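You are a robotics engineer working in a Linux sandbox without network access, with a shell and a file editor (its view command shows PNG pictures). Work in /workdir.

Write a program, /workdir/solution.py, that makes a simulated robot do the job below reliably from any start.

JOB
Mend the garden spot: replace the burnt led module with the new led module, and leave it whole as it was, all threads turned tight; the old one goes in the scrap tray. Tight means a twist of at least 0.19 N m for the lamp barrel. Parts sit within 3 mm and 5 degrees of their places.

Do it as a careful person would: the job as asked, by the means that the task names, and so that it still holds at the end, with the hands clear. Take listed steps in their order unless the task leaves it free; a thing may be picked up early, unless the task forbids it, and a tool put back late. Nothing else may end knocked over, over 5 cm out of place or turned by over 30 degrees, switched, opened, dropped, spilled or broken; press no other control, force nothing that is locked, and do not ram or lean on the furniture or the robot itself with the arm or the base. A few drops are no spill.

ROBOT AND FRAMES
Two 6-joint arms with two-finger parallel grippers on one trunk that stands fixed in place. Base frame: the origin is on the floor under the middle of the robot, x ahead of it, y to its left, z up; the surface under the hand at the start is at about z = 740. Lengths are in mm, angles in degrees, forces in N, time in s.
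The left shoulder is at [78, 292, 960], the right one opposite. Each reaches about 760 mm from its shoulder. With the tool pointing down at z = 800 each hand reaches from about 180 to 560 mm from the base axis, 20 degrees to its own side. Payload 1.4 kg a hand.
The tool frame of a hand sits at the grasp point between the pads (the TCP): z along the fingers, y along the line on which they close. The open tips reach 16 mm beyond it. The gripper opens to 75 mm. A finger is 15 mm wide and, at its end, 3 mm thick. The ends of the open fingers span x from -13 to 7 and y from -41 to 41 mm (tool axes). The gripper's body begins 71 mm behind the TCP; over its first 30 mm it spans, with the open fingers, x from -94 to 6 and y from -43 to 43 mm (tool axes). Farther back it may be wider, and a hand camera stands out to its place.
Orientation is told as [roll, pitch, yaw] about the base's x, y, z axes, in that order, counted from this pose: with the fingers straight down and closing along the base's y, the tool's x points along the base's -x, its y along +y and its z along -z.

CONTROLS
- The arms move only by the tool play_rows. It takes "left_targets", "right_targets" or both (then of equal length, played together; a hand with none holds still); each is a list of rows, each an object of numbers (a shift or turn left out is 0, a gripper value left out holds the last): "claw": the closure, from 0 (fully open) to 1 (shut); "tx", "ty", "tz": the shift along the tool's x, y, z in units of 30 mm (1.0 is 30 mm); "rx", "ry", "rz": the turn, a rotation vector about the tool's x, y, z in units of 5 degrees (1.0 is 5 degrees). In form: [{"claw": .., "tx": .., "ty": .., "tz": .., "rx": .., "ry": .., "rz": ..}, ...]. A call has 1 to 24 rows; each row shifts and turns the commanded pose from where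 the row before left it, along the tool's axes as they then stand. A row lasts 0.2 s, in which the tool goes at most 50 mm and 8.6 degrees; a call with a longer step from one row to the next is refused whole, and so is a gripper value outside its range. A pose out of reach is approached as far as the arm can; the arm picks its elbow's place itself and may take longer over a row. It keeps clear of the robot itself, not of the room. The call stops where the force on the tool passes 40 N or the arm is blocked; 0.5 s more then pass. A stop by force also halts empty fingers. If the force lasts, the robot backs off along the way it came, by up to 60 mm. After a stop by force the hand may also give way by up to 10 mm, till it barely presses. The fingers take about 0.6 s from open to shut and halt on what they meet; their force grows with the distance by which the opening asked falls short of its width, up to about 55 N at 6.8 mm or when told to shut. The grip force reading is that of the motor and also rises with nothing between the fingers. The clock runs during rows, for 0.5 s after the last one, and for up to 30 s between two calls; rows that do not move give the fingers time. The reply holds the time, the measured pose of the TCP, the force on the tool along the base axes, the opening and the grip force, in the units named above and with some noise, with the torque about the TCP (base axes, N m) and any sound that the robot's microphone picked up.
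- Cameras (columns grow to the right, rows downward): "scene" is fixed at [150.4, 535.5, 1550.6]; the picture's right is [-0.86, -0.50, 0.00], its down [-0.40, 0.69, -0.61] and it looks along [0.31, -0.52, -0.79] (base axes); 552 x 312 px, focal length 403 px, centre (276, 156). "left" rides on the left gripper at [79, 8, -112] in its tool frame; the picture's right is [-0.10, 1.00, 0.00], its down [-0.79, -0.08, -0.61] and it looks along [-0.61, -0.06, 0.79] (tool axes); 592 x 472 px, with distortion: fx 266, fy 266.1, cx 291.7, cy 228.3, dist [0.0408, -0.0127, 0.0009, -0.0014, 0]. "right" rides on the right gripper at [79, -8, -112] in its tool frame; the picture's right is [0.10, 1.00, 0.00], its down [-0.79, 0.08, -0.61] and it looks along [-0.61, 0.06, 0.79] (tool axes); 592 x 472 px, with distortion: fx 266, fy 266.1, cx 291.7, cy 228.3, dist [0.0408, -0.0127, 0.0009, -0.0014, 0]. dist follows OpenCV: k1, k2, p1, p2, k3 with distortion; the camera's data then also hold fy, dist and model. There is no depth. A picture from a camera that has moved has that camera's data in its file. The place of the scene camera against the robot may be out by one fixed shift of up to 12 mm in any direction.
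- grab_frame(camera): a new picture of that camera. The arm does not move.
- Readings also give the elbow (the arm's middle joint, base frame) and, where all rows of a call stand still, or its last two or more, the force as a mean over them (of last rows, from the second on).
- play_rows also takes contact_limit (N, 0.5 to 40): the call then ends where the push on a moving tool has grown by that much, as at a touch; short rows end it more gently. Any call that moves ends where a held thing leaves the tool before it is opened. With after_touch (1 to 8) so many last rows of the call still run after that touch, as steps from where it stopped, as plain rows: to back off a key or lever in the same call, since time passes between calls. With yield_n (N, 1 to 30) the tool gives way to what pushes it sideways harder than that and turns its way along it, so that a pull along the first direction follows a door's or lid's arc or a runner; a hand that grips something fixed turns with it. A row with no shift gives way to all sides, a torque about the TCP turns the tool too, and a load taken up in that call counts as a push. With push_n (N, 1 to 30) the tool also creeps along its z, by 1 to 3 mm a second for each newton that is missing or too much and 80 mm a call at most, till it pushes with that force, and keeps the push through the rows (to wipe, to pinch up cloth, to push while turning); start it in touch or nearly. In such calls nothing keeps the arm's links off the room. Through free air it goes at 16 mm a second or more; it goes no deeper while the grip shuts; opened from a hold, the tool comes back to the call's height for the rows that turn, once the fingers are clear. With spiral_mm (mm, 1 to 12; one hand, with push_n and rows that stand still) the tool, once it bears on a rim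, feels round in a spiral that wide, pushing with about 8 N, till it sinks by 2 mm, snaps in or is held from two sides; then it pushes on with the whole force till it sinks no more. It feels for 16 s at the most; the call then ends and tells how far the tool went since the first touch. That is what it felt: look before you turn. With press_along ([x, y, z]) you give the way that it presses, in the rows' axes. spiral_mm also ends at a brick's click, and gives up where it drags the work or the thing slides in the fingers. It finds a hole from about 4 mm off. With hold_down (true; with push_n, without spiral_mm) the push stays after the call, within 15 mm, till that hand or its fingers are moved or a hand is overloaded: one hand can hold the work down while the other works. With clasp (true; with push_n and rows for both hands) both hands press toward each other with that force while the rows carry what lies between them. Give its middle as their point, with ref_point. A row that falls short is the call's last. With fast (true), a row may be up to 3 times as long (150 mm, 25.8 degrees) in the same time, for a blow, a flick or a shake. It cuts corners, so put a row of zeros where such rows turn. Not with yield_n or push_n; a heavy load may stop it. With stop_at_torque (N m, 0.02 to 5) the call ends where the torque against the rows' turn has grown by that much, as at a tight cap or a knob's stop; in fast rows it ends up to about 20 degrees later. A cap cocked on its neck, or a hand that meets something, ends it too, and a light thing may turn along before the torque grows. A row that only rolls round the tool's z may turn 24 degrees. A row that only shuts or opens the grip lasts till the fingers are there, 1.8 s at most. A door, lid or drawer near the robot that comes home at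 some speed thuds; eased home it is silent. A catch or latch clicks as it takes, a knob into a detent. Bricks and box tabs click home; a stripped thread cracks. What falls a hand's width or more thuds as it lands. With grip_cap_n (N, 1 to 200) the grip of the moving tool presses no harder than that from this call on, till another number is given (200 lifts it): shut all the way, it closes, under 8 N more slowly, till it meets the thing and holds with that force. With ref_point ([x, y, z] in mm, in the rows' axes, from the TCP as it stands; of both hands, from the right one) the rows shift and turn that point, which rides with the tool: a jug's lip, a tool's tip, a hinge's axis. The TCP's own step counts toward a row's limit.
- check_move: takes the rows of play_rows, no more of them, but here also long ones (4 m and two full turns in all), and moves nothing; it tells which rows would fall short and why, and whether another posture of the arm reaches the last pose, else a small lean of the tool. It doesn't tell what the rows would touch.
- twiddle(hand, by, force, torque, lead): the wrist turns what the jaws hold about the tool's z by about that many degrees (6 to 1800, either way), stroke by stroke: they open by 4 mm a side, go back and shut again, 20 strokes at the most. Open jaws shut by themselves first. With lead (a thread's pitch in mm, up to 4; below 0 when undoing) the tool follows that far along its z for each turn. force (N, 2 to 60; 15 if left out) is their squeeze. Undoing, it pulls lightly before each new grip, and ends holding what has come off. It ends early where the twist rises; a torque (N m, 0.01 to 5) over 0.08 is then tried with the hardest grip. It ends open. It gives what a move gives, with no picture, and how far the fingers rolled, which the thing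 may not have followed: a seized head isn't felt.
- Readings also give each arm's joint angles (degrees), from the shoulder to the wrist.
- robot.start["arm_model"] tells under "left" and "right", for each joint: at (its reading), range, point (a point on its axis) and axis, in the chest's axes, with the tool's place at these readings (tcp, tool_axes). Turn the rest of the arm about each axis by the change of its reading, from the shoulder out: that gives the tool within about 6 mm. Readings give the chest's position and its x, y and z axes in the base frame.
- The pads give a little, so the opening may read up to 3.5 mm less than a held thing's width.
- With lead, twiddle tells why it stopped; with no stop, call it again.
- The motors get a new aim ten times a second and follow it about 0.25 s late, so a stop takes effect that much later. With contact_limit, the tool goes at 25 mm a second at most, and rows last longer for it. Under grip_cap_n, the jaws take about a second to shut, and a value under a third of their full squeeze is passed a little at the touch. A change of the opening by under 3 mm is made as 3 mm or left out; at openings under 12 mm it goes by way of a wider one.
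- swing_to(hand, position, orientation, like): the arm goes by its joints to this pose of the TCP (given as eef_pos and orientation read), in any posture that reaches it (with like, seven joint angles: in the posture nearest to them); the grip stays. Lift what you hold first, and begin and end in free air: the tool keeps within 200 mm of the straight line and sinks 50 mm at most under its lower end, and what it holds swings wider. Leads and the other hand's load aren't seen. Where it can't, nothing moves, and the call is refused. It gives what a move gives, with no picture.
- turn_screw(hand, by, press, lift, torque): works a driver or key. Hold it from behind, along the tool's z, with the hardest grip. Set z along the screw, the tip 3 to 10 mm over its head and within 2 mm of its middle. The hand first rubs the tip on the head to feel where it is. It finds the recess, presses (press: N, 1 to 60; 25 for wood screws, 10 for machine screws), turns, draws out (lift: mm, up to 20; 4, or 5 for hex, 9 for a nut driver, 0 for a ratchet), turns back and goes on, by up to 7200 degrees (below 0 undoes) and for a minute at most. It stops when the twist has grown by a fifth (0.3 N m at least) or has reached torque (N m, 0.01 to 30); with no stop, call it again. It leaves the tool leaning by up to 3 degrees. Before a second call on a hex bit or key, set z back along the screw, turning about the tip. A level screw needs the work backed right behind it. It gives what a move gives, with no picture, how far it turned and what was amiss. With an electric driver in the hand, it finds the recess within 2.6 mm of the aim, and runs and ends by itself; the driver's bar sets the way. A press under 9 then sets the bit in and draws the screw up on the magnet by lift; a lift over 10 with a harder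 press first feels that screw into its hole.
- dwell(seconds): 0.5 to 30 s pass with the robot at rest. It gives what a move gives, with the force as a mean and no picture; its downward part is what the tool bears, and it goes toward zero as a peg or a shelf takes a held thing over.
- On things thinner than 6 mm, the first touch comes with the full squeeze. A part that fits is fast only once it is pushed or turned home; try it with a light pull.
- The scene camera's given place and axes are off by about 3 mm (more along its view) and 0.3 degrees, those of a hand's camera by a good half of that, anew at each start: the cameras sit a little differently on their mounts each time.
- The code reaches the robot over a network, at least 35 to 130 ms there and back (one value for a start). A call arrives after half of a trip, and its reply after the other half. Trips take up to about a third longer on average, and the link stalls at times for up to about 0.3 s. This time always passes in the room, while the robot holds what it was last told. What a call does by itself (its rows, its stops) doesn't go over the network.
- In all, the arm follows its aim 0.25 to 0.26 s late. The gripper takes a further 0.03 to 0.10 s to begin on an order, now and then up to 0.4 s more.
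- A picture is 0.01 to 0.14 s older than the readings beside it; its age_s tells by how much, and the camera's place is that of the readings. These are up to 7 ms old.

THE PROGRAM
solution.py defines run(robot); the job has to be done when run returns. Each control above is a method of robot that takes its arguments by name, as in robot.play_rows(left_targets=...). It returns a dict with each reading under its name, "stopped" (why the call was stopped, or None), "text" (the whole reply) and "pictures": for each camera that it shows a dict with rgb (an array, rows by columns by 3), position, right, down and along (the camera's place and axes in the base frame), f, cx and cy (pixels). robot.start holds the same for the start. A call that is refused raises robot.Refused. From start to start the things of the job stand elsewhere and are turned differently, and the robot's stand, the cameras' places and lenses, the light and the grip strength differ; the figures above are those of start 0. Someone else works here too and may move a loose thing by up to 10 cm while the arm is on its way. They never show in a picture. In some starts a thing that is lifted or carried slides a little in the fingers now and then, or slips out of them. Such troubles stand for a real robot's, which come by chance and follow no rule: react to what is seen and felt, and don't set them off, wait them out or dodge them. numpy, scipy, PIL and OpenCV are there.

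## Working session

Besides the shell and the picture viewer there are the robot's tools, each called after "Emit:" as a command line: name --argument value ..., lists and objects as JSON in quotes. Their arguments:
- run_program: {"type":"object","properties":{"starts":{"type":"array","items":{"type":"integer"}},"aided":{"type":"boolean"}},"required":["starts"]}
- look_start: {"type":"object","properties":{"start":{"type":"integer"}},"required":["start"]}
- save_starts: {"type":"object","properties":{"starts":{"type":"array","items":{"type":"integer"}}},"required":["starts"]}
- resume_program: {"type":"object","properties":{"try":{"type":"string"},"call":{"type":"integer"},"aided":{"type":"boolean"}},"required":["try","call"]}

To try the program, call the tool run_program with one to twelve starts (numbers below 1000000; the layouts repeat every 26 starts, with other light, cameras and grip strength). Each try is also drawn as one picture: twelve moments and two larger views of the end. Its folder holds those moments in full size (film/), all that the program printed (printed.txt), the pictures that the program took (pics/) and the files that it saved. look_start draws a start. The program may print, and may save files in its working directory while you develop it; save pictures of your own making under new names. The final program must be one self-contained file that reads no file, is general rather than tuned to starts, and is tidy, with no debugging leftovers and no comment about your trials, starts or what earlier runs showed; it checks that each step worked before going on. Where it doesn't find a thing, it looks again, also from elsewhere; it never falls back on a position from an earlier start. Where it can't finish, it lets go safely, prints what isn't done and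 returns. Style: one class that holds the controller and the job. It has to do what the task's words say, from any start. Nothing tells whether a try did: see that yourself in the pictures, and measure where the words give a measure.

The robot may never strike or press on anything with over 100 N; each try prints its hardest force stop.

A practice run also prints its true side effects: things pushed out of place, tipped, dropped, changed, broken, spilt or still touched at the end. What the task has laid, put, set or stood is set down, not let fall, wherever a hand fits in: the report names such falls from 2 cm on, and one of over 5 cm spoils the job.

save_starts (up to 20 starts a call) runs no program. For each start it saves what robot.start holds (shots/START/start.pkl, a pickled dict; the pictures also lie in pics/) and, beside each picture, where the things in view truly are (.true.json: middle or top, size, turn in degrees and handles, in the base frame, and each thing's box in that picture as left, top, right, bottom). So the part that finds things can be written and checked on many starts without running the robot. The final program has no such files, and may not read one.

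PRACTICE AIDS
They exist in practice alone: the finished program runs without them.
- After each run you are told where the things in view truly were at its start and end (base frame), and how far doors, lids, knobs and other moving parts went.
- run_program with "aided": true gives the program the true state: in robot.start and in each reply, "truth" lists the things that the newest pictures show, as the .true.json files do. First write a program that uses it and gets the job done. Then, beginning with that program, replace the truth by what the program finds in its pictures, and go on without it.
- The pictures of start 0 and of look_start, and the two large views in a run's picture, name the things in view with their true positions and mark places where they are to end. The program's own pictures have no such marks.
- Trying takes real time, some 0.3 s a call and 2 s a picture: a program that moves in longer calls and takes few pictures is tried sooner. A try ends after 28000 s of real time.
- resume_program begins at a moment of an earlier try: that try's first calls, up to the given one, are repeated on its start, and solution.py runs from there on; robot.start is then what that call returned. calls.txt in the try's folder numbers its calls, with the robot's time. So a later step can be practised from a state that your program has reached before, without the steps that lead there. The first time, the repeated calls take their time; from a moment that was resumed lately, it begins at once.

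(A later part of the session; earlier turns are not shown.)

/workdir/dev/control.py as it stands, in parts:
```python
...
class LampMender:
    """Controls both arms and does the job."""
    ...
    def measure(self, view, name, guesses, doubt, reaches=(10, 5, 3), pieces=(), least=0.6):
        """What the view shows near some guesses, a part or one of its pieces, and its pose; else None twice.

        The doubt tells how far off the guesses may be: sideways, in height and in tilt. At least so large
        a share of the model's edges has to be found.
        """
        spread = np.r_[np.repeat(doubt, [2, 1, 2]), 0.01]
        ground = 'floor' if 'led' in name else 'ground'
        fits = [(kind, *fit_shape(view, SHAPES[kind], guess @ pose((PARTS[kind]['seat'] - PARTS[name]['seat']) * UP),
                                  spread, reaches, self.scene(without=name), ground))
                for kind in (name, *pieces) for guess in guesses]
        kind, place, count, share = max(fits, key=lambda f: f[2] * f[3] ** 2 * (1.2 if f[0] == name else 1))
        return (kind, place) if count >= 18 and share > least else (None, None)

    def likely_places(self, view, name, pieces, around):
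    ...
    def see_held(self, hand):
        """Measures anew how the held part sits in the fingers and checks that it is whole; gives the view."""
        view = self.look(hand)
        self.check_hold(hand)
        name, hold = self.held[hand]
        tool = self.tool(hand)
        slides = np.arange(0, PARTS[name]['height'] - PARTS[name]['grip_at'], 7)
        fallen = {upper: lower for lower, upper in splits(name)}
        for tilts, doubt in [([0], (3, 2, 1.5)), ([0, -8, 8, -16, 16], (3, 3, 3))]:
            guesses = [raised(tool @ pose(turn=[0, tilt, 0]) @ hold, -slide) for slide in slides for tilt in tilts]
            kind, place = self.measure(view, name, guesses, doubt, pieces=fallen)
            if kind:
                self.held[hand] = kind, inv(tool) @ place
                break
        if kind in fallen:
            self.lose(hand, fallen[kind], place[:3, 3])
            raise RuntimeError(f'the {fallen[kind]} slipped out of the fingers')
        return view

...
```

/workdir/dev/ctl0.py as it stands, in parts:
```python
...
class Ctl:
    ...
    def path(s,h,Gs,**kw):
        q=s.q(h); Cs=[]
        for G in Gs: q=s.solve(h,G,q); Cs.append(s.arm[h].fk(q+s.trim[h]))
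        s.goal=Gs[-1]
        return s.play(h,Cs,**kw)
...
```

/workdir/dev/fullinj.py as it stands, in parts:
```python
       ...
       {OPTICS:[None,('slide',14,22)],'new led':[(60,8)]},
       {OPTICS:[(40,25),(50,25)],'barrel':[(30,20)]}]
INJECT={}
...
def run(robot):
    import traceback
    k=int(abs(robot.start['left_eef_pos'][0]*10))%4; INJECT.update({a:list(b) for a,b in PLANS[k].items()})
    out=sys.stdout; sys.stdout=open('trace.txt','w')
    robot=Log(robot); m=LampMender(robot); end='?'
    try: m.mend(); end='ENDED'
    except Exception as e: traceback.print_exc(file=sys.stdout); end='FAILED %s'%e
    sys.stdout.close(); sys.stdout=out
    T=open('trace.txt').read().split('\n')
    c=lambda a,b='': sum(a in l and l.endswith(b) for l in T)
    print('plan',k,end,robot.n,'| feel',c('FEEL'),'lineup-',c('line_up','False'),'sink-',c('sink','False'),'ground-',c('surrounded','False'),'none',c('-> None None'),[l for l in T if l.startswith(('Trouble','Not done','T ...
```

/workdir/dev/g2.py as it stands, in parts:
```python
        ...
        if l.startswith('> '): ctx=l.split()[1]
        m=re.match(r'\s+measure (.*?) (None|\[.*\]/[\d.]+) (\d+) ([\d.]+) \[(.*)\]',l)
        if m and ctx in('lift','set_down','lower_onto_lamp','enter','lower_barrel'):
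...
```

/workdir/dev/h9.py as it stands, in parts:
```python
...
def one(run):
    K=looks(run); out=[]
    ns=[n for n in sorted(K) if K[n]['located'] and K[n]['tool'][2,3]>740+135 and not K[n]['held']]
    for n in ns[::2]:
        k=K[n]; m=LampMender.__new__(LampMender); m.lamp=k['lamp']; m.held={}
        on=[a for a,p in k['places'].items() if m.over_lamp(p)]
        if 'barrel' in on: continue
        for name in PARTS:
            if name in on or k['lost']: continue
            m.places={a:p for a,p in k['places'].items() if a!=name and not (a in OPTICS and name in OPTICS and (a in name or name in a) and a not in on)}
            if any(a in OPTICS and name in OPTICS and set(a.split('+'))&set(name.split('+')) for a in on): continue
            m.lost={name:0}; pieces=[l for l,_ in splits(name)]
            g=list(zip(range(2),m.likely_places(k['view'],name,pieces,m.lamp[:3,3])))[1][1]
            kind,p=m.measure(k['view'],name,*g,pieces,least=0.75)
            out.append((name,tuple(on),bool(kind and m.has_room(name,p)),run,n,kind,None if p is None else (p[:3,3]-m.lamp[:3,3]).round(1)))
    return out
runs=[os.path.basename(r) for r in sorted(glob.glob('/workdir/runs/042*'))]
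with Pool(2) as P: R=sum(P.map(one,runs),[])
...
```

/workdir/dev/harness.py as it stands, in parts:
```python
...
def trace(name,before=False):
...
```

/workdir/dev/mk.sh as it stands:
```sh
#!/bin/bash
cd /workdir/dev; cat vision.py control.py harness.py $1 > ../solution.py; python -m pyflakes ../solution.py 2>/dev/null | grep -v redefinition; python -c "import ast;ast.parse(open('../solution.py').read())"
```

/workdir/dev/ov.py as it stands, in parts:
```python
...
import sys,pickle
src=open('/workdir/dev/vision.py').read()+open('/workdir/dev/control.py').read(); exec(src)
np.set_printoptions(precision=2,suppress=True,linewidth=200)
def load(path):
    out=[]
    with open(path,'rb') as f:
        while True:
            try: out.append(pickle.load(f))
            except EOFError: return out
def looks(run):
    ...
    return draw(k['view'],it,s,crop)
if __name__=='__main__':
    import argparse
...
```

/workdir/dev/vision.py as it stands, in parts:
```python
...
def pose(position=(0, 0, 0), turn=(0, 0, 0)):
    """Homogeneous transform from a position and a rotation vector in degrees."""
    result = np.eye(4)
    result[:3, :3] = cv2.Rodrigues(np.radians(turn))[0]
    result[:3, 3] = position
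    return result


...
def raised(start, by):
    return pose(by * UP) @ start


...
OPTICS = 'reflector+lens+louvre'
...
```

```bash
cd /workdir/dev; sed -i "s/>740+135 and not K\[n\]\['held'\]/>740+112 and not K[n]['held']/; s/ns\[::2\]/ns/; s#runs/042\*#runs/04[012]*#" h9.py; time python h9.py
```

```text
1322 Counter({'barrel': 310, 'new led': 217, 'louvre': 191, 'lens+louvre': 130, 'lens': 130, 'burnt led': 107, 'reflector+lens+louvre': 79, 'reflector+lens': 79, 'reflector': 79})
('new led', ('burnt led',), True, '040_start315', 220, 'new led', array([ 0.2,  0.4, 61.2]))
('new led', ('burnt led',), True, '040_start321', 225, 'new led', array([ 0.7, -0.1, 60.4]))
('new led', ('burnt led',), True, '041_start330', 203, 'new led', array([ 0.3, -0. , 60.3]))
('new led', ('burnt led',), True, '041_start331', 196, 'new led', array([ 0.3, -0. , 60.7]))
('new led', ('burnt led',), True, '041_start334', 212, 'new led', array([ 0.1, -0.1, 60.2]))
('new led', ('burnt led',), True, '041_start335', 167, 'new led', array([ 0.1, -0. , 60.6]))
('new led', ('burnt led',), True, '041_start336', 228, 'new led', array([-0.6, -0.1, 61.3]))
('new led', ('burnt led',), True, '041_start337', 199, 'new led', array([-0.3,  0. , 61.3]))
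('new led', ('burnt led',), True, '042_start332', 211, 'new led', array([ 0.3, -0.5, 60.6]))
('new led', ('burnt led',), True, '042_start334', 263, 'new led', array([-0.4,  0.1, 60.8]))
('new led', ('burnt led',), True, '042_start343', 212, 'new led', array([ 0.1, -0. , 60.4]))
('new led', ('burnt led',), True, '042_start344', 166, 'new led', array([ 0.4,  1.5, 59.8]))
real	1m48.548s
user	3m17.725s
sys	0m3.655s
```

```bash
cd /workdir/dev; python - <<'E'
s=open('fullinj.py').read()
s=s.replace("k=int(abs(robot.start['left_eef_pos'][0]*10))%4;","k=3;")
s=s.replace("{OPTICS:[(40,25),(50,25)],'barrel':[(30,20)]}]","{OPTICS:[(40,25),(50,25),(45,25)],'burnt led':[(30,20)],'barrel':[(30,20)]}]")
open('fullinj2.py','w').write(s)
E
./mk.sh fullinj2.py
```

```text
(no output)
```

Emit:
run_program --starts '[338,347,348,349,350,351,352,353]' --aided true

```text
start 338: the program ran to its end; ended at 676 s after 438 calls; force stops 0; side effects: none; picture: runs/043_start338/film.png
truly, at the start (base frame, mm): led module middle [516.0, 367.0, 751.0], turned -92.0 degrees; honeycomb louvre middle [510.0, 93.0, 852.0], turned -90.0 degrees; lamp barrel middle [510.0, 93.0, 827.0], turned -90.0 degrees; scrap tray top [457.0, -204.0, 744.0], turned -96.0 degrees; scrap tray middle [457.0, -204.0, 754.0], turned -96.0 degrees; spares tray middle [516.0, 367.0, 747.0], turned -92.0 degrees
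truly, at the end (base frame, mm): led module middle [516.0, 367.0, 751.0], turned -92.0 degrees; beam reflector middle [480.0, 239.0, 759.0], turned -73.0 degrees; daylight lens middle [480.0, 239.0, 782.0], turned -70.0 degrees; honeycomb louvre middle [480.0, 239.0, 792.0], turned -73.0 degrees; lamp barrel middle [413.0, 151.0, 775.0], turned -40.0 degrees; burnt led module middle [495.0, 91.0, 811.0], turned -92.0 degrees; scrap tray top [457.0, -204.0, 744.0], turned -96.0 degrees; scrap tray middle [457.0, -204.0, 754.0], turned -96.0 degrees; spares tray middle [516.0, 367.0, 747.0], turned -92.0 degrees
plan 3 ENDED 438 | feel 0 lineup- 0 sink- 0 ground- 0 none 426 ['Trouble: the barrel slipped out of the fingers.', 'Trouble: the reflector+lens+louvre slipped out of the fingers.', 'Trouble: the reflector+lens+louvre slipped out of the fingers.', 'Trouble: the reflector+lens+louvre slipped out of the fingers.', 'Trouble: the fingers missed the burnt led.', 'Trouble: the burnt led slipped out of the fingers.', 'Trouble: cannot find the burnt led standing upright.', 'Trouble: cannot find the burnt led standing upright.', 'Trouble: cannot find the burnt led standing upright.', 'Trouble: cannot find the burnt led standing upright.', 'Trouble: cannot find the burnt led standing upright.', 'Not done: lay the burnt led in the scrap tray; put the new led in; put the optics back; screw the barrel on tight.']

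start 347: the program ran to its end; ended at 659 s after 429 calls; force stops 0; side effects: spot burnt was dropped, not set down; picture: runs/043_start347/film.png
truly, at the start (base frame, mm): led module middle [495.0, 315.0, 751.0], turned -62.0 degrees; honeycomb louvre middle [460.0, 93.0, 852.0], turned -90.0 degrees; lamp barrel middle [460.0, 93.0, 827.0], turned -90.0 degrees; scrap tray top [588.0, -207.0, 744.0], turned -66.0 degrees; spares tray middle [495.0, 315.0, 747.0], turned -62.0 degrees; scrap tray middle [588.0, -207.0, 754.0], turned -66.0 degrees; leaflet middle [704.0, 122.0, 873.0], turned -92.0 degrees
truly, at the end (base frame, mm): beam reflector middle [351.0, 60.0, 759.0], turned -93.0 degrees; daylight lens middle [351.0, 60.0, 782.0], turned -91.0 degrees; honeycomb louvre middle [351.0, 61.0, 792.0], turned -90.0 degrees; lamp barrel middle [369.0, 168.0, 775.0], turned -38.0 degrees; burnt led module middle [399.0, 40.0, 753.0], turned 46.0 degrees; spares tray middle [495.0, 315.0, 747.0], turned -62.0 degrees; scrap tray middle [588.0, -207.0, 754.0], turned -66.0 degrees
plan 3 ENDED 429 | feel 0 lineup- 0 sink- 0 ground- 0 none 509 ['Trouble: the barrel slipped out of the fingers.', 'Trouble: the reflector+lens+louvre slipped out of the fingers.', 'Trouble: the reflector+lens+louvre slipped out of the fingers.', 'Trouble: the reflector+lens+louvre slipped out of the fingers.', 'Trouble: the burnt led slipped out of the fingers.', 'Trouble: cannot find the burnt led standing upright.', 'Trouble: cannot find the burnt led standing upright.', 'Trouble: cannot find the burnt led standing upright.', 'Trouble: cannot find the burnt led standing upright.', 'Trouble: cannot find the burnt led standing upright.', 'Trouble: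 cannot find the burnt led standing upright.', 'Not done: lay the burnt led in the scrap tray; put the new led in; put the optics back; screw the barrel on tight.']

start 348: the program ran to its end; ended at 548 s after 332 calls; force stops 1, the hardest at 40 N; side effects: none; picture: runs/043_start348/film.png
truly, at the start (base frame, mm): led module middle [394.0, 395.0, 751.0], turned -110.0 degrees; honeycomb louvre middle [410.0, 93.0, 852.0], turned -90.0 degrees; lamp barrel middle [410.0, 93.0, 827.0], turned -90.0 degrees; scrap tray top [436.0, -177.0, 744.0], turned -78.0 degrees; spares tray middle [394.0, 395.0, 747.0], turned -110.0 degrees; scrap tray middle [436.0, -177.0, 754.0], turned -78.0 degrees; leaflet middle [652.0, 123.0, 873.0], turned -90.0 degrees
truly, at the end (base frame, mm): led module middle [394.0, 395.0, 751.0], turned -110.0 degrees; beam reflector middle [281.0, 44.0, 759.0], turned -97.0 degrees; daylight lens middle [281.0, 43.0, 782.0], turned -106.0 degrees; honeycomb louvre middle [284.0, 41.0, 795.0], turned -99.0 degrees; lamp barrel middle [309.0, 146.0, 775.0], turned 27.0 degrees; burnt led module middle [410.0, 93.0, 807.0], turned -90.0 degrees; scrap tray top [436.0, -177.0, 744.0], turned -78.0 degrees; spares tray middle [394.0, 395.0, 747.0], turned -110.0 degrees; scrap tray middle [436.0, -177.0, 754.0], turned -78.0 degrees
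plan 3 ENDED 332 | feel 0 lineup- 0 sink- 0 ground- 3 none 283 ['Trouble: the barrel slipped out of the fingers.', 'Trouble: the reflector+lens+louvre slipped out of the fingers.', 'Trouble: the reflector+lens+louvre slipped out of the fingers.', 'Trouble: the reflector+lens+louvre slipped out of the fingers.', 'Trouble: the reflector+lens slipped out of the fingers.', 'Trouble: the reflector stands alone.', 'Trouble: cannot find the lens standing upright.', 'Trouble: cannot find the lens standing upright.', 'Not done: take the optics off; lay the burnt led in the scrap tray; put the new led in; put the optics back; screw the barrel on tight.', 'Trouble: the hand was stopped on its way.']

start 349: the program ran to its end; ended at 650 s after 418 calls; force stops 0; side effects: spot burnt on the floor; spot burnt was dropped, not set down; picture: runs/043_start349/film.png
truly, at the start (base frame, mm): led module middle [329.0, 364.0, 751.0], turned -86.0 degrees; honeycomb louvre middle [360.0, 43.0, 852.0], turned -90.0 degrees; lamp barrel middle [360.0, 43.0, 827.0], turned -90.0 degrees; scrap tray top [367.0, -211.0, 744.0], turned -102.0 degrees; scrap tray middle [367.0, -211.0, 754.0], turned -102.0 degrees; spares tray middle [329.0, 364.0, 747.0], turned -86.0 degrees; leaflet middle [599.0, 57.0, 873.0], turned -91.0 degrees
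truly, at the end (base frame, mm): led module middle [329.0, 364.0, 751.0], turned -86.0 degrees; beam reflector middle [324.0, 186.0, 759.0], turned -74.0 degrees; daylight lens middle [324.0, 186.0, 782.0], turned -75.0 degrees; honeycomb louvre middle [324.0, 186.0, 792.0], turned -77.0 degrees; lamp barrel middle [255.0, 99.0, 775.0], turned -135.0 degrees; burnt led module middle [713.0, -388.0, 7.0], turned -159.0 degrees; scrap tray top [367.0, -211.0, 744.0], turned -102.0 degrees; spares tray middle [329.0, 364.0, 747.0], turned -86.0 degrees; scrap tray middle [367.0, -211.0, 754.0], turned -102.0 degrees
plan 3 ENDED 418 | feel 0 lineup- 0 sink- 0 ground- 0 none 509 ['Trouble: the barrel slipped out of the fingers.', 'Trouble: the reflector+lens+louvre slipped out of the fingers.', 'Trouble: the reflector+lens+louvre slipped out of the fingers.', 'Trouble: the reflector+lens+louvre slipped out of the fingers.', 'Trouble: the burnt led slipped out of the fingers.', 'Trouble: cannot find the burnt led standing upright.', 'Trouble: cannot find the burnt led standing upright.', 'Trouble: cannot find the burnt led standing upright.', 'Trouble: cannot find the burnt led standing upright.', 'Trouble: cannot find the burnt led standing upright.', 'Trouble: cannot find the burnt led standing upright.', 'Not done: lay the burnt led in the scrap tray; put the new led in; put the optics back; screw the barrel on tight.']

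start 350: the program ran to its end; ended at 887 s after 564 calls; force stops 0; side effects: none; picture: runs/043_start350/film.png
truly, at the start (base frame, mm): led module middle [430.0, 308.0, 751.0], turned -54.0 degrees; honeycomb louvre middle [460.0, -7.0, 852.0], turned -90.0 degrees; lamp barrel middle [460.0, -7.0, 827.0], turned -90.0 degrees; scrap tray top [461.0, -339.0, 744.0], turned -63.0 degrees; spares tray middle [430.0, 308.0, 747.0], turned -54.0 degrees; scrap tray middle [461.0, -339.0, 754.0], turned -63.0 degrees
truly, at the end (base frame, mm): daylight lens middle [460.0, -7.0, 842.0], turned -90.0 degrees; honeycomb louvre middle [460.0, -7.0, 852.0], turned -85.0 degrees; lamp barrel middle [460.0, -7.0, 827.0], turned -42.0 degrees; burnt led module middle [467.0, -341.0, 751.0], turned -124.0 degrees; scrap tray top [461.0, -339.0, 744.0], turned -63.0 degrees; scrap tray middle [461.0, -339.0, 754.0], turned -63.0 degrees; spares tray middle [430.0, 308.0, 747.0], turned -54.0 degrees
plan 3 ENDED 564 | feel 0 lineup- 0 sink- 0 ground- 0 none 8 ['Trouble: the barrel slipped out of the fingers.', 'Trouble: the reflector+lens+louvre slipped out of the fingers.', 'Trouble: the reflector+lens+louvre slipped out of the fingers.', 'Trouble: the reflector+lens+louvre slipped out of the fingers.', 'Trouble: the fingers missed the burnt led.', 'Trouble: the burnt led slipped out of the fingers.', 'The lamp is mended.']

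start 351: the program ran to its end; ended at 672 s after 425 calls; force stops 0; side effects: none; picture: runs/043_start351/film.png
truly, at the start (base frame, mm): led module middle [421.0, 309.0, 751.0], turned -104.0 degrees; honeycomb louvre middle [460.0, 93.0, 852.0], turned -90.0 degrees; lamp barrel middle [460.0, 93.0, 827.0], turned -90.0 degrees; scrap tray top [474.0, -212.0, 744.0], turned -124.0 degrees; spares tray middle [421.0, 309.0, 747.0], turned -104.0 degrees; scrap tray middle [474.0, -212.0, 754.0], turned -124.0 degrees
truly, at the end (base frame, mm): led module middle [421.0, 309.0, 751.0], turned -104.0 degrees; beam reflector middle [353.0, 33.0, 759.0], turned -153.0 degrees; daylight lens middle [353.0, 32.0, 782.0], turned -154.0 degrees; honeycomb louvre middle [353.0, 32.0, 792.0], turned -159.0 degrees; lamp barrel middle [359.0, 151.0, 775.0], turned -45.0 degrees; burnt led module middle [523.0, 65.0, 753.0], turned -161.0 degrees; scrap tray top [474.0, -212.0, 744.0], turned -124.0 degrees; spares tray middle [421.0, 309.0, 747.0], turned -104.0 degrees; scrap tray middle [474.0, -212.0, 754.0], turned -124.0 degrees
plan 3 ENDED 425 | feel 0 lineup- 0 sink- 0 ground- 0 none 509 ['Trouble: the barrel slipped out of the fingers.', 'Trouble: the reflector+lens+louvre slipped out of the fingers.', 'Trouble: the reflector+lens+louvre slipped out of the fingers.', 'Trouble: the reflector+lens+louvre slipped out of the fingers.', 'Trouble: the burnt led slipped out of the fingers.', 'Trouble: cannot find the burnt led standing upright.', 'Trouble: cannot find the burnt led standing upright.', 'Trouble: cannot find the burnt led standing upright.', 'Trouble: cannot find the burnt led standing upright.', 'Trouble: cannot find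 the burnt led standing upright.', 'Trouble: cannot find the burnt led standing upright.', 'Not done: lay the burnt led in the scrap tray; put the new led in; put the optics back; screw the barrel on tight.']

start 352: the program ran to its end; ended at 868 s after 578 calls; force stops 0; side effects: none; picture: runs/043_start352/film.png
truly, at the start (base frame, mm): led module middle [469.0, 263.0, 751.0], turned -67.0 degrees; daylight lens middle [360.0, -7.0, 842.0], turned -90.0 degrees; honeycomb louvre middle [360.0, -7.0, 852.0], turned -90.0 degrees; lamp barrel middle [360.0, -7.0, 827.0], turned -90.0 degrees; scrap tray top [310.0, -295.0, 744.0], turned -100.0 degrees; scrap tray middle [310.0, -295.0, 754.0], turned -100.0 degrees; leaflet middle [593.0, -108.0, 873.0], turned -90.0 degrees; spares tray middle [469.0, 263.0, 747.0], turned -67.0 degrees
truly, at the end (base frame, mm): daylight lens middle [360.0, -7.0, 842.0], turned -89.0 degrees; honeycomb louvre middle [361.0, -6.0, 852.0], turned -91.0 degrees; lamp barrel middle [360.0, -7.0, 827.0], turned -44.0 degrees; burnt led module middle [315.0, -295.0, 751.0], turned -134.0 degrees; scrap tray top [310.0, -295.0, 744.0], turned -100.0 degrees; scrap tray middle [310.0, -295.0, 754.0], turned -100.0 degrees; spares tray middle [469.0, 263.0, 747.0], turned -67.0 degrees; leaflet middle [593.0, -108.0, 873.0], turned -90.0 degrees
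plan 3 ENDED 578 | feel 0 lineup- 2 sink- 0 ground- 0 none 6 ['Trouble: the barrel slipped out of the fingers.', 'Trouble: the reflector+lens+louvre slipped out of the fingers.', 'Trouble: the reflector+lens+louvre slipped out of the fingers.', 'Trouble: the reflector+lens+louvre slipped out of the fingers.', 'Trouble: the burnt led slipped out of the fingers.', 'The lamp is mended.']

start 353: the program ran to its end; ended at 810 s after 553 calls; force stops 0; side effects: none; picture: runs/043_start353/film.png
truly, at the start (base frame, mm): led module middle [314.0, 244.0, 751.0], turned -113.0 degrees; daylight lens middle [360.0, -7.0, 842.0], turned -90.0 degrees; honeycomb louvre middle [360.0, -7.0, 852.0], turned -90.0 degrees; lamp barrel middle [360.0, -7.0, 827.0], turned -90.0 degrees; scrap tray top [481.0, -298.0, 744.0], turned -66.0 degrees; spares tray middle [314.0, 244.0, 747.0], turned -113.0 degrees; scrap tray middle [481.0, -298.0, 754.0], turned -66.0 degrees; leaflet middle [606.0, 57.0, 873.0], turned -90.0 degrees
truly, at the end (base frame, mm): daylight lens middle [360.0, -6.0, 842.0], turned -90.0 degrees; honeycomb louvre middle [359.0, -6.0, 852.0], turned -89.0 degrees; lamp barrel middle [360.0, -7.0, 827.0], turned -87.0 degrees; burnt led module middle [484.0, -299.0, 751.0], turned -116.0 degrees; scrap tray top [481.0, -298.0, 744.0], turned -66.0 degrees; spares tray middle [314.0, 244.0, 747.0], turned -113.0 degrees; scrap tray middle [481.0, -298.0, 754.0], turned -66.0 degrees
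plan 3 ENDED 553 | feel 0 lineup- 1 sink- 0 ground- 0 none 7 ['Trouble: the barrel slipped out of the fingers.', 'Trouble: the reflector+lens+louvre slipped out of the fingers.', 'Trouble: the reflector+lens+louvre slipped out of the fingers.', 'Trouble: the reflector+lens+louvre slipped out of the fingers.', 'Trouble: the burnt led slipped out of the fingers.', 'The lamp is mended.']
```

```bash
cd /workdir/runs; for s in 338 350; do echo == $s; grep -m1 -B22 "fingers missed" 043_start$s/trace.txt | cut -c1-190; done; echo == 348; grep -m1 -B22 -A40 "reflector+lens slipped" 043_start348/trace.txt | cut -c1-190
```

```text
== 338
      truth louvre[480, 239, 793] t1 y-73| lens[480, 239, 782] t1 y-70| reflector[480, 239, 759] t1 y-73|
      #269 play_rows [] stopped in row 5 (left hand): the force on the tool changed by as much as was asked; the c
   look #271 left 129 0.74  at [-27.4 149.7  25.1]/20.5 surprise [-3.   1.1  1.9  0.4 -0.3  0.7] F [-3.6, 0.9, 1.8] gap 42.1
   measure reflector+lens+louvre -> reflector+lens+louvre [-24.6 149.3   0.8]/0.3 176 0.93 [ 0.1 -0.   0.  -0.  -0.1 -0. ] [(176, 0.93), (102, 0.74), (77, 0.99)]
   sink (left,[488. 232. 740.],-9.02,(5)) -> True
> release (left) t=412 #271
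      truth louvre[480, 239, 792] t0 y-73| lens[480, 239, 782] t0 y-70| reflector[480, 239, 759] t0 y-73|
   set_down (left,[488. 232. 740.],green) -> True
> locate (left,reflector+lens+louvre,[484.38 232.83 740.8 ]) t=416 #273
   look #276 left 240 0.95  at [-36.6 147.5 123.3]/0.7 surprise [ 2.2 -3.1 -2.7 -0.5  0.2 -0.5] F [-1.8, 0.4, -0.6] gap 65.2
   measure reflector+lens+louvre -> reflector+lens+louvre [-22.1 146.7  -1.3]/0.3 104 0.96 [ 2.5 -2.6 -2.1 -0.3  0.1  0. ] [(104, 0.96), (56, 0.82), (61, 0.73)]
SAVED c276.pkl at 276
> scrap_burnt_led () t=420 #276
> grip (right,burnt led,[ 442.31 -214.05  744.  ]) t=423 #277
   lean_for (right,burnt led,[508.97  83.53 800.  ],[ 442.31 -214.05  744.  ]) -> 35
   look #282 right 310 0.87  at [  1.2  -7.2 108.1]/35.8 surprise [ 1.2 -3.5 -0.7 -0.  -0.3 -0.1] F [-0.9, -0.2, -0.2] gap 50.0
   glide [16 11] [-1.2 -1.   1.6 -0.2  0.3 -0.1]
   look #286 right 336 0.86  at [-5.2 -4.6 97.6]/34.6 surprise [ 0.2  0.   0.1 -0.1 -0.  -0. ] F [0.3, -0.3, 0.7] gap 50.0
   glide [7 3 0] [-0.4  0.2 -0.1 -0.   0.2  0.2]
   look #291 right 357 0.85  at [-5.2 -2.8 83.6]/34.9 surprise [-0.5  0.6 -1.3 -0.  -0.1  0. ] F [0.0, 0.4, 0.1] gap 50.0
   settle 1 [ 0.1  0.6 -0.4 -0.  -0.   0.2]
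   look #294 right 355 0.86  at [-4.7 -2.5 84.2]/35.0 surprise [-0.5  0.5 -0.2  0.  -0.   0. ] F [-2.2, -0.8, -0.1] gap 50.0
Trouble: the fingers missed the burnt led.
== 350
      truth louvre[442, 137, 803] t0 y-69| lens[442, 137, 792] t0 y-73| reflector[443, 137, 769] t0 y-83|
   glide [20 10] [-0.3  1.3 -0.2  0.1 -0.1  0.1]
      truth louvre[442, 137, 793] t0 y-69| lens[442, 137, 782] t0 y-73| reflector[442, 137, 759] t0 y-83|
      #259 play_rows [] stopped in row 6 (left hand): the force on the tool changed by as much as was asked; the c
   look #261 left 138 0.76  at [-15.1 147.   25.1]/20.9 surprise [-1.9  3.8  0.1 -0.4 -1.   0.4] F [-0.7, 0.8, 1.2] gap 42.1
   measure reflector+lens+louvre -> reflector+lens+louvre [-13.3 146.4  -0.3]/1.0 181 0.95 [ 0.1  0.   0.  -0.  -0.1  0. ] [(181, 0.95), (104, 0.76), (75, 0.95)]
   sink (left,[452. 160. 740.],-19.66,(5)) -> True
> release (left) t=420 #261
      truth louvre[442, 137, 792] t0 y-69|
   set_down (left,[452. 160. 740.],green) -> True
> locate (left,reflector+lens+louvre,[450.2  164.93 739.72]) t=425 #263
   look #266 left 222 0.99  at [-25.9 150.2 124.5]/0.8 surprise [ 1.5 -3.9 -1.7  0.1  0.1 -0.2] F [-2.4, 1.2, 0.1] gap 65.0
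   measure reflector+lens+louvre -> reflector+lens+louvre [-11.7 143.7  -1.7]/0.7 104 0.95 [ 1.6 -2.7 -1.4 -0.2 -0.6  0. ] [(104, 0.95), (60, 0.88), (62, 0.72)]
SAVED c266.pkl at 266
> scrap_burnt_led () t=429 #266
> grip (right,burnt led,[ 456.4  -321.29  744.  ]) t=432 #267
   lean_for (right,burnt led,[463.51  18.54 800.  ],[ 456.4  -321.29  744.  ]) -> 15
   look #272 right 384 0.87  at [  0.9  -2.  106.8]/15.7 surprise [ 0.   0.5  1.7  0.1 -0.5  0. ] F [-1.7, -2.2, 0.1] gap 49.9
   glide [16 11] [-1.7 -0.9  0.7 -0.4  0.4 -0. ]
   look #276 right 395 0.89  at [-3.3 -2.4 96.9]/14.4 surprise [ 0.3 -0.1  0.  -0.   0.1 -0. ] F [-0.1, 0.1, 0.9] gap 49.9
   glide [7 3 0] [ 0.1 -0.3 -0.5 -0.1  0.2 -0.1]
   look #281 right 395 0.87  at [-2.  -1.1 84.5]/14.9 surprise [-0.3  0.7 -0.2  0.  -0.1  0.1] F [-0.2, -0.9, 0.4] gap 49.9
Trouble: the fingers missed the burnt led.
== 348
   measure reflector+lens+louvre -> None None 0 0.0 [0. 0. 0. 0. 0. 0.] [(0, 0.0), (0, 0.0), (0, 0.0)]
   measure reflector+lens+louvre -> reflector+lens+louvre [-1.9  0.6 60.7]/8.4 94 0.82 [-1.9  0.6  0.7  3.5  7.6  0.3] [(94, 0.82), (36, 0.8), (57, 0.8)]
> start_over () t=374 #235
SAVED c237.pkl at 237
> take_off (reflector+lens+louvre) t=376 #237
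> grip (left,reflector+lens+louvre,[410.28  86.51 800.  ]) t=376 #237
   lean_for (left,reflector+lens+louvre,[408.4   87.09 800.69],[410.28  86.51 800.  ]) -> 0
   look #241 left 293 0.93  at [ -3.4   3.2 151.9]/0.1 surprise [ 0.3  0.9  0.9  0.2 -0.2  0.3] F [-2.6, 1.7, -0.2] gap 65.1
   measure reflector+lens+louvre -> reflector+lens+louvre [-2.1  0.6 61.4]/8.2 101 0.8 [-0.2  0.   0.7  0.2 -0.3 -0. ] 
   glide [16 11] [ 1.2 -0.8  0.6 -0.1  0.   0.2]
   look #245 left 334 0.93  at [ -0.6   0.2 101.1]/0.1 surprise [0.2 0.5 0.1 0.1 0.  0.1] F [-0.1, 0.1, 1.2] gap 65.1
   measure reflector+lens+louvre -> reflector+lens+louvre [-2.4  1.  62.2]/8.9 127 0.76 [-0.3  0.4  0.9  0.5  0.6 -0. ] 
   glide [7 3 0] [ 0.3  0.1  0.9 -0.2 -0.3  0.1]
   look #250 left 338 0.95  at [-2.1  0.5 90.6]/0.3 surprise [ 0.  -0.6 -0.5  0.  -0.   0. ] F [0.7, -0.5, 0.7] gap 65.1
   measure reflector+lens+louvre -> reflector+lens+louvre [-2.8  1.3 63. ]/9.2 132 0.75 [-0.4  0.3  0.8  0.2  0.2 -0. ] 
> lift (left) t=393 #251
      truth louvre[415, 90, 864] t12 y-81| lens[411, 91, 851] t0 y-88| reflector[412, 92, 828] t0 y-88|
      truth louvre[413, 91, 882] t12 y-81| lens[409, 93, 869] t0 y-88| reflector[410, 93, 846] t0 y-88|
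   glide [31.] [-0.3  0.1 -2.3 -0.  -0.2 -0.1]
      truth louvre[413, 91, 883] t12 y-81| lens[409, 93, 870] t0 y-88| reflector[410, 93, 847] t0 y-88|
   look #255 left 349 0.96  at [ -2.6   0.7 118.5]/1.0 surprise [-0.1  0.3 -0.8 -0.3 -0.4 -0. ] F [1.5, -0.4, -1.8] gap 42.2
   measure reflector+lens+louvre -> louvre [  2.   -2.  136.6]/10.7 79 0.95 [ 5.3 -3.1 45.8 -0.4  2.5  0. ] [(113, 0.66), (107, 0.81), (79, 0.95)]
Trouble: the reflector+lens slipped out of the fingers.
> locate (left,reflector+lens,[412.32  84.55 740.  ]) t=398 #255
      truth louvre[405, 96, 929] t13 y-81| lens[401, 97, 916] t1 y-88| reflector[401, 98, 893] t1 y-88|
      truth lens[401, 97, 917] t1 y-88|
   look #258 left 324 0.81  at [-11.    5.4 164.9]/0.1 surprise [-0.6 -1.7  0.1  0.   0.1 -0.3] F [0.7, -0.2, -2.5] gap 42.2
   measure reflector+lens -> None None 0 0.0 [0. 0. 0. 0. 0. 0.] [(0, 0.0), (0, 0.0)]
   measure reflector+lens -> None None 26 0.46 [ 4.2 -3.4  0.1 13.2 -1.1  0.1] [(28, 0.35), (26, 0.46)]
   measure reflector+lens -> None None 16 0.76 [-1.7 -1.6  0.   0.   0.  -0. ] [(16, 0.76), (0, 0.0)]
   measure reflector+lens -> None None 7 0.32 [-1.4 -1.   0.   0.  -0.  -0. ] [(5, 0.15), (7, 0.32)]
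   measure reflector+lens -> None None 20 0.54 [ 1.3  3.2 -0.2  0.2  0.1  0. ] [(13, 0.25), (20, 0.54)]
   measure reflector+lens -> None None 15 0.6 [ 0.1  0.1  0.  -0.   0.  -0. ] [(4, 0.14), (15, 0.6)]
   measure reflector+lens -> None None 0 0.0 [0. 0. 0. 0. 0. 0.] [(0, 0.0), (0, 0.0)]
   measure reflector+lens -> None None 3 0.12 [-3.5  4.8 -0.1 -0.  -0.   0. ] [(2, 0.06), (3, 0.12)]
   measure reflector+lens -> None None 17 0.68 [ 1.3  7.8 -0.1 -0.  -0.   0. ] [(17, 0.68), (0, 0.0)]
   measure reflector+lens -> None None 18 0.51 [ 1.1  2.2  0.1 -0.   0.   0. ] [(16, 0.32), (18, 0.51)]
   measure reflector+lens -> None None 15 0.6 [ 0.1  0.1  0.  -0.   0.  -0. ] [(4, 0.14), (15, 0.6)]
   measure reflector+lens -> None None 0 0.0 [0. 0. 0. 0. 0. 0.] [(0, 0.0), (0, 0.0)]
   measure reflector+lens -> None None 18 0.35 [ 0.7 -0.  -0.   0.   0.   0. ] [(18, 0.35), (1, 0.03)]
   measure reflector+lens -> None None 9 0.23 [-2.1 -1.3 -0.  -0.   0.   0. ] [(5, 0.11), (9, 0.23)]
   measure reflector+lens -> None None 20 0.33 [ 2.4 -0.7 -0.1  0.1  0.   0. ] [(15, 0.2), (20, 0.33)]
   measure reflector+lens -> None None 12 0.46 [ 0.8 -0.1 -0.4  0.  -0.   0. ] [(5, 0.18), (12, 0.46)]
   measure reflector+lens -> None None 15 0.38 [-2.2 -0.2 -0.6  0.1 -0.   0. ] [(14, 0.29), (15, 0.38)]
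   measure reflector+lens -> None None 26 0.67 [ 0.2 -0.8 -0.2 -0.2  0.1 -0. ] [(7, 0.28), (26, 0.67)]
   measure reflector+lens -> None None 9 0.23 [-2.1 -1.3 -0.  -0.   0.   0. ] [(5, 0.11), (9, 0.23)]
   measure reflector+lens -> None None 0 0.0 [0. 0. 0. 0. 0. 0.] [(0, 0.0), (0, 0.0)]
   measure reflector+lens -> None None 18 0.35 [ 0.6  8.5 -0.  -0.   0.  -0. ] [(18, 0.35), (2, 0.08)]
   measure reflector+lens -> None None 0 0.0 [0. 0. 0. 0. 0. 0.] [(0, 0.0), (0, 0.0)]
      truth louvre[407, 97, 971] t13 y-77| lens[402, 98, 958] t0 y-85| reflector[402, 98, 935] t0 y-83|
   look #261 left 305 0.86  at [ -9.6   6.3 206.7]/0.2 surprise [ 0.  -0.6  0.8 -0.   0.1 -0. ] F [-1.2, 0.4, -1.2] gap 41.8
   measure reflector+lens -> None None 0 0.0 [0. 0. 0. 0. 0. 0.] [(0, 0.0), (0, 0.0)]
   measure reflector+lens -> None None 19 0.46 [-2.4  1.8 -0.5  3.2  7.8  0.3] [(20, 0.29), (19, 0.46)]
   measure reflector+lens -> None None 13 0.62 [-0.9 -2.1  0.   0.   0.   0. ] [(13, 0.62), (0, 0.0)]
   measure reflector+lens -> None None 20 0.49 [ 2.4  2.9 -0.3  0.  -0.1  0. ] [(20, 0.36), (20, 0.49)]
   measure reflector+lens -> None None 0 0.0 [0. 0. 0. 0. 0. 0.] [(0, 0.0), (0, 0.0)]
   measure reflector+lens -> None None 11 0.41 [-3.2  4.1 -0.1 -0.  -0.  -0. ] [(11, 0.31), (11, 0.41)]
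   measure reflector+lens -> None None 9 0.25 [ 1.8  1.6  0.2 -0.  -0.  -0. ] [(8, 0.17), (9, 0.25)]
   measure reflector+lens -> None None 21 0.51 [-4.3 -0.4 -0.7  0.  -0.1 -0. ] [(19, 0.34), (21, 0.51)]
   measure reflector+lens -> None None 4 0.19 [-1.3  4.9 -0.1 -0.  -0.  -0. ] [(3, 0.09), (4, 0.19)]
   measure reflector+lens -> None None 20 0.59 [ 2.1 -1.9 -0.3 -0.2  0.1  0. ] [(3, 0.13), (20, 0.59)]
   measure reflector+lens -> None None 0 0.0 [0. 0. 0. 0. 0. 0.] [(0, 0.0), (0, 0.0)]
   measure reflector+lens -> None None 0 0.0 [0. 0. 0. 0. 0. 0.] [(0, 0.0), (0, 0.0)]
```

```bash
cd /workdir/runs; for d in 0[12]* 03[0-7]*; do f=$d/trace.txt; [ -f $f ] || f=$d/printed.txt; [ -f $f ] || continue; if ! grep -q INJECT $f; then t=$(grep -h -E "^(Trouble|FAILED|Not done)" $f | sort | uniq -c | tr '\n' ';' | cut -c1-200); [ -n "$t" ] && echo "$d $t"; fi; done; ls -d 0[12]* 03[0-7]* | cut -c1-3 | uniq -c | tr '\n' ' '
```

```text
022_start0       1 FAILED the new led was not found 285;
022_start6       1 FAILED the new led was not found 269;
032_start2000       1 Trouble: the barrel is no longer where it was.;
032_start2004       1 Not done: put the optics back; screw the barrel on tight.;      5 Trouble: the optics was not found.;
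033_start202       1 Trouble: the burnt led slipped out of the fingers.;
037_start101       1 Trouble: lost sight of the barrel.;
037_start202       1 Not done: put the optics back; screw the barrel on tight.;      1 Trouble: cannot see the optics seated.;      4 Trouble: the fingers missed the optics.;
      1 010       1 011       1 012       1 013       1 014       1 015       1 016       1 017       2 018       1 019       1 020       1 021       2 022       1 023       2 024       8 025       1 026       1 027       8 028      12 029      12 030       4 031      12 032      12 033       1 034       1 035      12 036       6 037 
```

```bash
cd /workdir/dev; python - <<'E'
from ov import *
for run,n0 in (('043_start338',294),('043_start350',281)):
    L=[x for x in load('/workdir/runs/%s/log.pkl'%run)[1:] if x[0]!='note']
    for n in range(n0-1,n0+3):
        name,kw,r=L[n-1]; print(run,n,name,{k:v for k,v in kw.items() if 'targets' not in k},r.get('right_finger_gap'),r.get('right_grasp_force'),r.get('right_contact_force'),r.get('right_eef_pos'),[(t['name'],t['centre'],t['tilt']) for t in r.get('truth',[]) if 'burnt' in t['name']])
E
grep -A25 -m1 "fingers missed" ../runs/043_start350/trace.txt | cut -c1-180; python ov.py 043_start350 276 281 -s 2 --crop 150 150 450 400
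```

```text
043_start338 293 dwell {'seconds': 0.6} 50.0 0.0 [-2.2, -0.8, -0.1] [506.9, 89.5, 823.9] [('burnt led module', [510.0, 93.0, 807.0], 0)]
043_start338 294 grab_frame {'camera': 'right'} None None None None [('burnt led module', [510.0, 93.0, 807.0], 0)]
043_start338 295 play_rows {'grip_cap_n': 25} 32.0 22.8 [-1.8, -1.0, 0.7] [507.0, 88.1, 821.7] [('burnt led module', [510.0, 93.0, 807.0], 0)]
043_start338 296 play_rows {} 50.0 0.1 [-1.3, -1.1, -0.4] [506.6, 88.5, 821.7] [('burnt led module', [510.0, 93.0, 807.0], 0)]
043_start350 280 dwell {'seconds': 0.6} 49.9 0.0 [-0.2, -0.9, 0.4] [456.5, 1.9, 826.4] [('burnt led module', [460.0, -7.0, 807.0], 0)]
043_start350 281 grab_frame {'camera': 'right'} None None None None [('burnt led module', [460.0, -7.0, 807.0], 0)]
043_start350 282 play_rows {'grip_cap_n': 25} 33.8 21.6 [-1.4, -0.8, -0.2] [456.6, 1.7, 823.8] [('burnt led module', [460.0, -7.0, 807.0], 0)]
043_start350 283 play_rows {} 49.9 0.0 [-0.8, -0.6, -0.5] [456.4, 2.0, 823.8] [('burnt led module', [460.0, -7.0, 807.0], 0)]
Trouble: the fingers missed the burnt led.
> locate (right,burnt led,[461.38  17.5  740.  ]) t=454 #283
   look #286 right 370 0.9  at [-27.6 -18.6 122.3]/9.8 surprise [-1.2  1.6 -1.9  0.1  0.   0.3] F [-0.5, -0.2, -0.3] gap 49.9
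   measure burnt led -> None None 0 0.0 [0. 0. 0. 0. 0. 0.] 
   measure burnt led -> burnt led [ 0.8 -0.  60. ]/4.3 43 0.93 [ 0.8 -0.  -0.   0.6 -4.2 -0.1] 
> start_over () t=457 #286
SAVED c288.pkl at 288
> scrap_burnt_led () t=459 #288
> grip (right,burnt led,[ 456.4  -321.29  744.  ]) t=460 #289
   lean_for (right,burnt led,[463.51  18.54 800.  ],[ 456.4  -321.29  744.  ]) -> 15
   look #293 right 379 0.89  at [ -3.4  -2.2 107.4]/14.6 surprise [-0.7  0.3  1.8 -0.  -0.   0. ] F [-0.6, 0.1, 1.2] gap 49.9
   glide [16 11] [ 0.2 -0.2  0.5  0.  -0.1  0.1]
   look #297 right 387 0.88  at [-1.  -1.8 96.7]/15.1 surprise [ 0.6 -0.2  0.   0.   0.1  0. ] F [-0.7, -1.2, 0.3] gap 49.9
   glide [7 3 0] [-1.4 -0.1 -0.9 -0.1  0.1  0.2]
   look #302 right 393 0.86  at [-2.1 -2.4 84.1]/14.9 surprise [ 1.2 -0.8 -0.2 -0.  -0.  -0.2] F [-0.9, -0.9, 0.1] gap 49.9
      truth burnt[461, -7, 808] t0 y-90|
> lift (right) t=476 #303
      truth burnt[460, -7, 815] t0 y-90|
INJECT burnt led (30, 20)
      truth burnt[460, -8, 830] t0 y-90|
      truth burnt[463, -5, 810] t14 y-82|
   glide [54] [ 0.8  1.4 -1.5  0.2 -0.3 -0. ]
   look #311 right 378 0.85  at [ -1.1  -2.1 135.1]/15.4 surprise [-0.9 -1.5 -1.3  0.1  0.1 -0. ] F [0.8, 1.8, -0.3] gap 0.0
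Trouble: the burnt led slipped out of the fingers.
> locate (right,burnt led,[464.13  17.82 740.  ]) t=488 #312
   look #315 right 368 0.88  at [-24.1 -17.6 127.2]/10.2 surprise [-0.5  2.   0.1  0.  -0.1  0.2] F [-0.4, 0.1, -0.7] gap 49.4
276 age 0.042
281 age 0.04
```

View /workdir/pics/z.png

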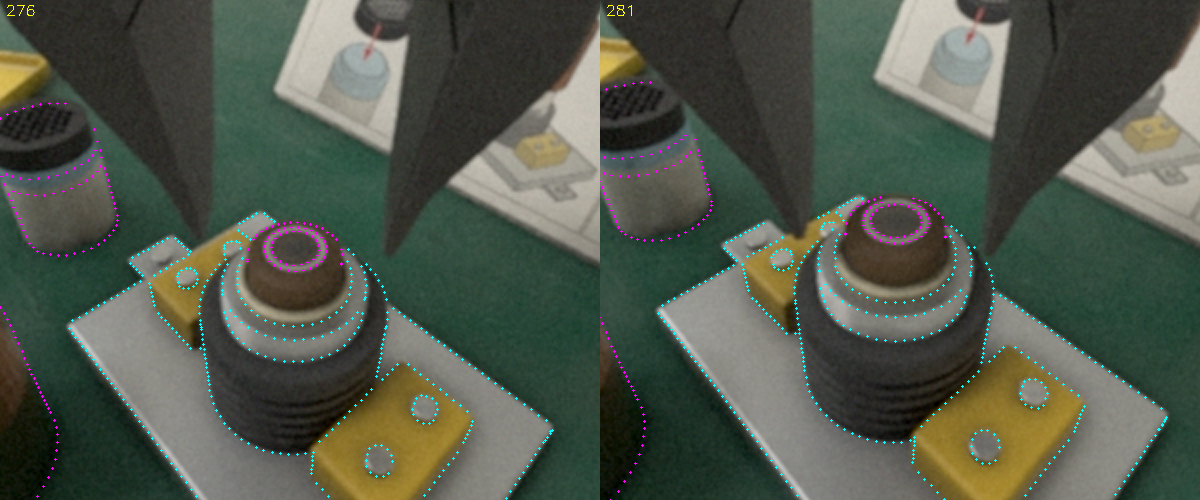

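```bash
cd /workdir/runs; grep -h -E "measure (reflector\+lens\+louvre -> (lens\+louvre|louvre|reflector\+lens|reflector) |lens\+louvre -> (louvre|lens) )" 04[123]*/trace.txt | sed -E 's/ +measure //; s/ \[[^]]*\]\/[0-9.]+ [0-9]+ [0-9.]+ \[[^]]*\]//' ; echo; python - <<'E'
import glob,re
out=[]
for f in glob.glob('04[123]*/trace.txt'):
    for l in open(f):
        m=re.match(r'\s+measure (\S+) -> (\S+) .*(\[\(.*\)\])',l)
        if m and m[1]==m[2]:
            s=[c*x*x for c,x in eval(m[3])]; out.append((m[1],s[0]/max(1e-9,max(s[1:])),f[:12],m[3]))
for n in set(o[0] for o in out):
    v=sorted((o[1:] for o in out if o[0]==n)); print(n,len(v),[(round(a,2),b,c) for a,b,c in v[:5]])
E
```

```text
reflector+lens+louvre -> lens+louvre [(104, 0.63), (100, 0.93), (61, 0.98)]
reflector+lens+louvre -> lens+louvre [(74, 0.47), (96, 0.87), (53, 0.78)]
reflector+lens+louvre -> lens+louvre [(82, 0.53), (104, 0.98), (65, 0.98)]
reflector+lens+louvre -> lens+louvre [(82, 0.53), (107, 0.97), (70, 0.97)]
reflector+lens+louvre -> lens+louvre [(88, 0.57), (107, 0.96), (71, 0.99)]
reflector+lens+louvre -> lens+louvre [(101, 0.77), (98, 0.97), (61, 0.92)]
reflector+lens+louvre -> lens+louvre [(101, 0.73), (104, 0.94), (60, 0.9)]
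reflector+lens+louvre -> lens+louvre [(96, 0.67), (94, 0.92), (65, 1.0)]
reflector+lens+louvre -> lens+louvre [(95, 0.59), (111, 0.94), (77, 0.97)]
reflector+lens+louvre -> reflector+lens [(16, 0.53), (17, 0.71), (21, 0.88)]
reflector+lens+louvre -> lens+louvre [(87, 0.6), (96, 0.91), (61, 0.98)]
reflector+lens+louvre -> lens+louvre [(91, 0.54), (111, 0.97), (63, 0.98)]
reflector+lens+louvre -> lens+louvre [(91, 0.62), (104, 0.98), (67, 0.99)]
reflector+lens+louvre -> lens+louvre [(90, 0.63), (97, 0.94), (61, 0.95)]
reflector+lens+louvre -> louvre [(113, 0.66), (107, 0.81), (79, 0.95)]

reflector+lens+louvre 156 [(0.9, '041_start332', '[(114, 0.78), (93, 0.91), (55, 0.77)]'), (0.99, '041_start333', '[(121, 0.87), (98, 0.97), (62, 0.93)]'), (1.31, '042_start333', '[(138, 0.99), (119, 0.93), (76, 0.93)]'), (1.39, '041_start334', '[(150, 1.0), (110, 0.99), (71, 1.0)]'), (1.43, '042_start341', '[(154, 0.91), (115, 0.88), (82, 0.92)]')]
lens+louvre 83 [(0.84, '042_start332', '[(81, 0.8), (64, 0.98)]'), (0.9, '042_start334', '[(81, 0.83), (62, 1.0)]'), (0.91, '042_start334', '[(80, 0.81), (61, 0.97)]'), (0.92, '042_start334', '[(80, 0.82), (61, 0.98)]'), (0.92, '041_start336', '[(81, 0.79), (61, 0.95)]')]
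```

```bash
cd /workdir/dev
python - <<'E'
c=open('control.py').read()
def rep(s,a,b):
    assert s.count(a)==1,(a,s.count(a)); return s.replace(a,b)
c=rep(c,"""        kind, place, count, share = max(fits, key=lambda f: f[2] * f[3] ** 2 * (1.2 if f[0] == name else 1))
        return (kind, place) if count >= 18 and share > least else (None, None)
""","""        scored = [(count * share ** 2 * 1.4 ** kind.count('+'), kind, place)
                  for kind, place, count, share in fits if count >= 18 and share > least]
        return max(scored, key=lambda found: found[0], default=(0, None, None))[1:]
""")
c=rep(c,"""        for tilts, doubt in [([0], (3, 2, 1.5)), ([0, -8, 8, -16, 16], (3, 3, 3))]:
            guesses = [raised(tool @ pose(turn=[0, tilt, 0]) @ hold, -slide) for slide in slides for tilt in tilts]
            kind, place = self.measure(view, name, guesses, doubt, pieces=fallen)
            if kind:
                self.held[hand] = kind, inv(tool) @ place
                break
""","""        kind, place = self.measure(view, name, [raised(tool @ hold, -slide) for slide in slides], (3, 2, 1.5),
                                   least=0.78 if fallen else 0.6)
        if not kind:
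            guesses = [raised(tool @ pose(turn=[0, tilt, 0]) @ hold, -slide)
                       for slide in slides for tilt in (0, -8, 8, -16, 16)]
            kind, place = self.measure(view, name, guesses, (3, 3, 3), pieces=fallen)
        if kind:
            self.held[hand] = kind, inv(tool) @ place
""")
open('control.py','w').write(c)
E
cat > h10.py <<'E'
# replay see_held on logged views
from ov import *
import collections,glob,os
from multiprocessing import Pool
def one(run):
    K=looks(run); out=[]; prev=None
    for n in sorted(K):
        k=K[n]
        if 'left' not in k['held'] or k['hand']!='left': prev=None; continue
        name,hold=k['held']['left']; name=OPTICS if name=='optics' else name
        if '+' not in name or not -4<k['gap']-43<1.5: continue
        T={a.split()[-1]:t for a,t in k['truth'].items()}
        if not all(x in T for x in('lens','louvre','reflector')): continue
        d=lambda a,b: norm(np.subtract(T[a]['centre'],T[b]['centre']))
        true='louvre' if d('lens','louvre')>16 else 'lens+louvre' if d('lens','reflector')>29 else OPTICS
        ptilt=np.degrees(np.arccos((k['tool']@hold)[2,2]))
        odd=true!=OPTICS or abs(T['louvre']['tilt']-ptilt)>3
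        if not odd and n%6: continue
        m=LampMender.__new__(LampMender); m.lamp=k['lamp']; m.held={'left':(name,hold)}; m.lost={}
        m.places={(OPTICS if a=='optics' else a):p for a,p in k['places'].items()}
        m.look=lambda h:k['view']; m.check_hold=lambda h:0; m.tool=lambda h:k['tool']
        calls=[]; om=m.measure
        def meas(*a,**kw): r=om(*a,**kw); calls.append(r[0]); return r
        m.measure=meas
        try: m.see_held('left')
        except RuntimeError: pass
        kind,h=m.held['left']; tilt=np.degrees(np.arccos(min(1,(k['tool']@h)[2,2])))
        out.append((name,true,calls[-1],len(calls),run,n,round(ptilt),T['louvre']['tilt'],round(tilt)))
    return out
if __name__=='__main__':
  runs=[os.path.basename(r) for p in sys.argv[1:] for r in sorted(glob.glob('/workdir/runs/'+p))]
  with Pool(2) as P: R=sum(P.map(one,runs,1),[])
  for k,v in collections.Counter(r[:4] for r in R).items(): print(k,v)
  for r in R:
    if r[1]!=r[2] or abs(r[-1]-r[-2])>3: print(r)
E
time python h10.py '038*' '04[123]*'
```

```text
('reflector+lens+louvre', 'reflector+lens+louvre', 'reflector+lens+louvre', 1) 24
('reflector+lens+louvre', 'lens+louvre', 'lens+louvre', 2) 11
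('lens+louvre', 'lens+louvre', 'lens+louvre', 1) 70
('reflector+lens+louvre', 'reflector+lens+louvre', 'reflector+lens+louvre', 2) 2
('lens+louvre', 'reflector+lens+louvre', 'lens+louvre', 1) 2
('lens+louvre', 'lens+louvre', 'lens+louvre', 2) 1
('lens+louvre', 'reflector+lens+louvre', 'lens+louvre', 1, '041_start331', 396, 0, 1, 0)
('lens+louvre', 'reflector+lens+louvre', 'lens+louvre', 1, '042_start334', 492, 0, 1, 1)
('reflector+lens+louvre', 'reflector+lens+louvre', 'reflector+lens+louvre', 2, '043_start348', 255, 9, 12, 1)
real	0m37.810s
user	1m10.772s
sys	0m2.244s
```

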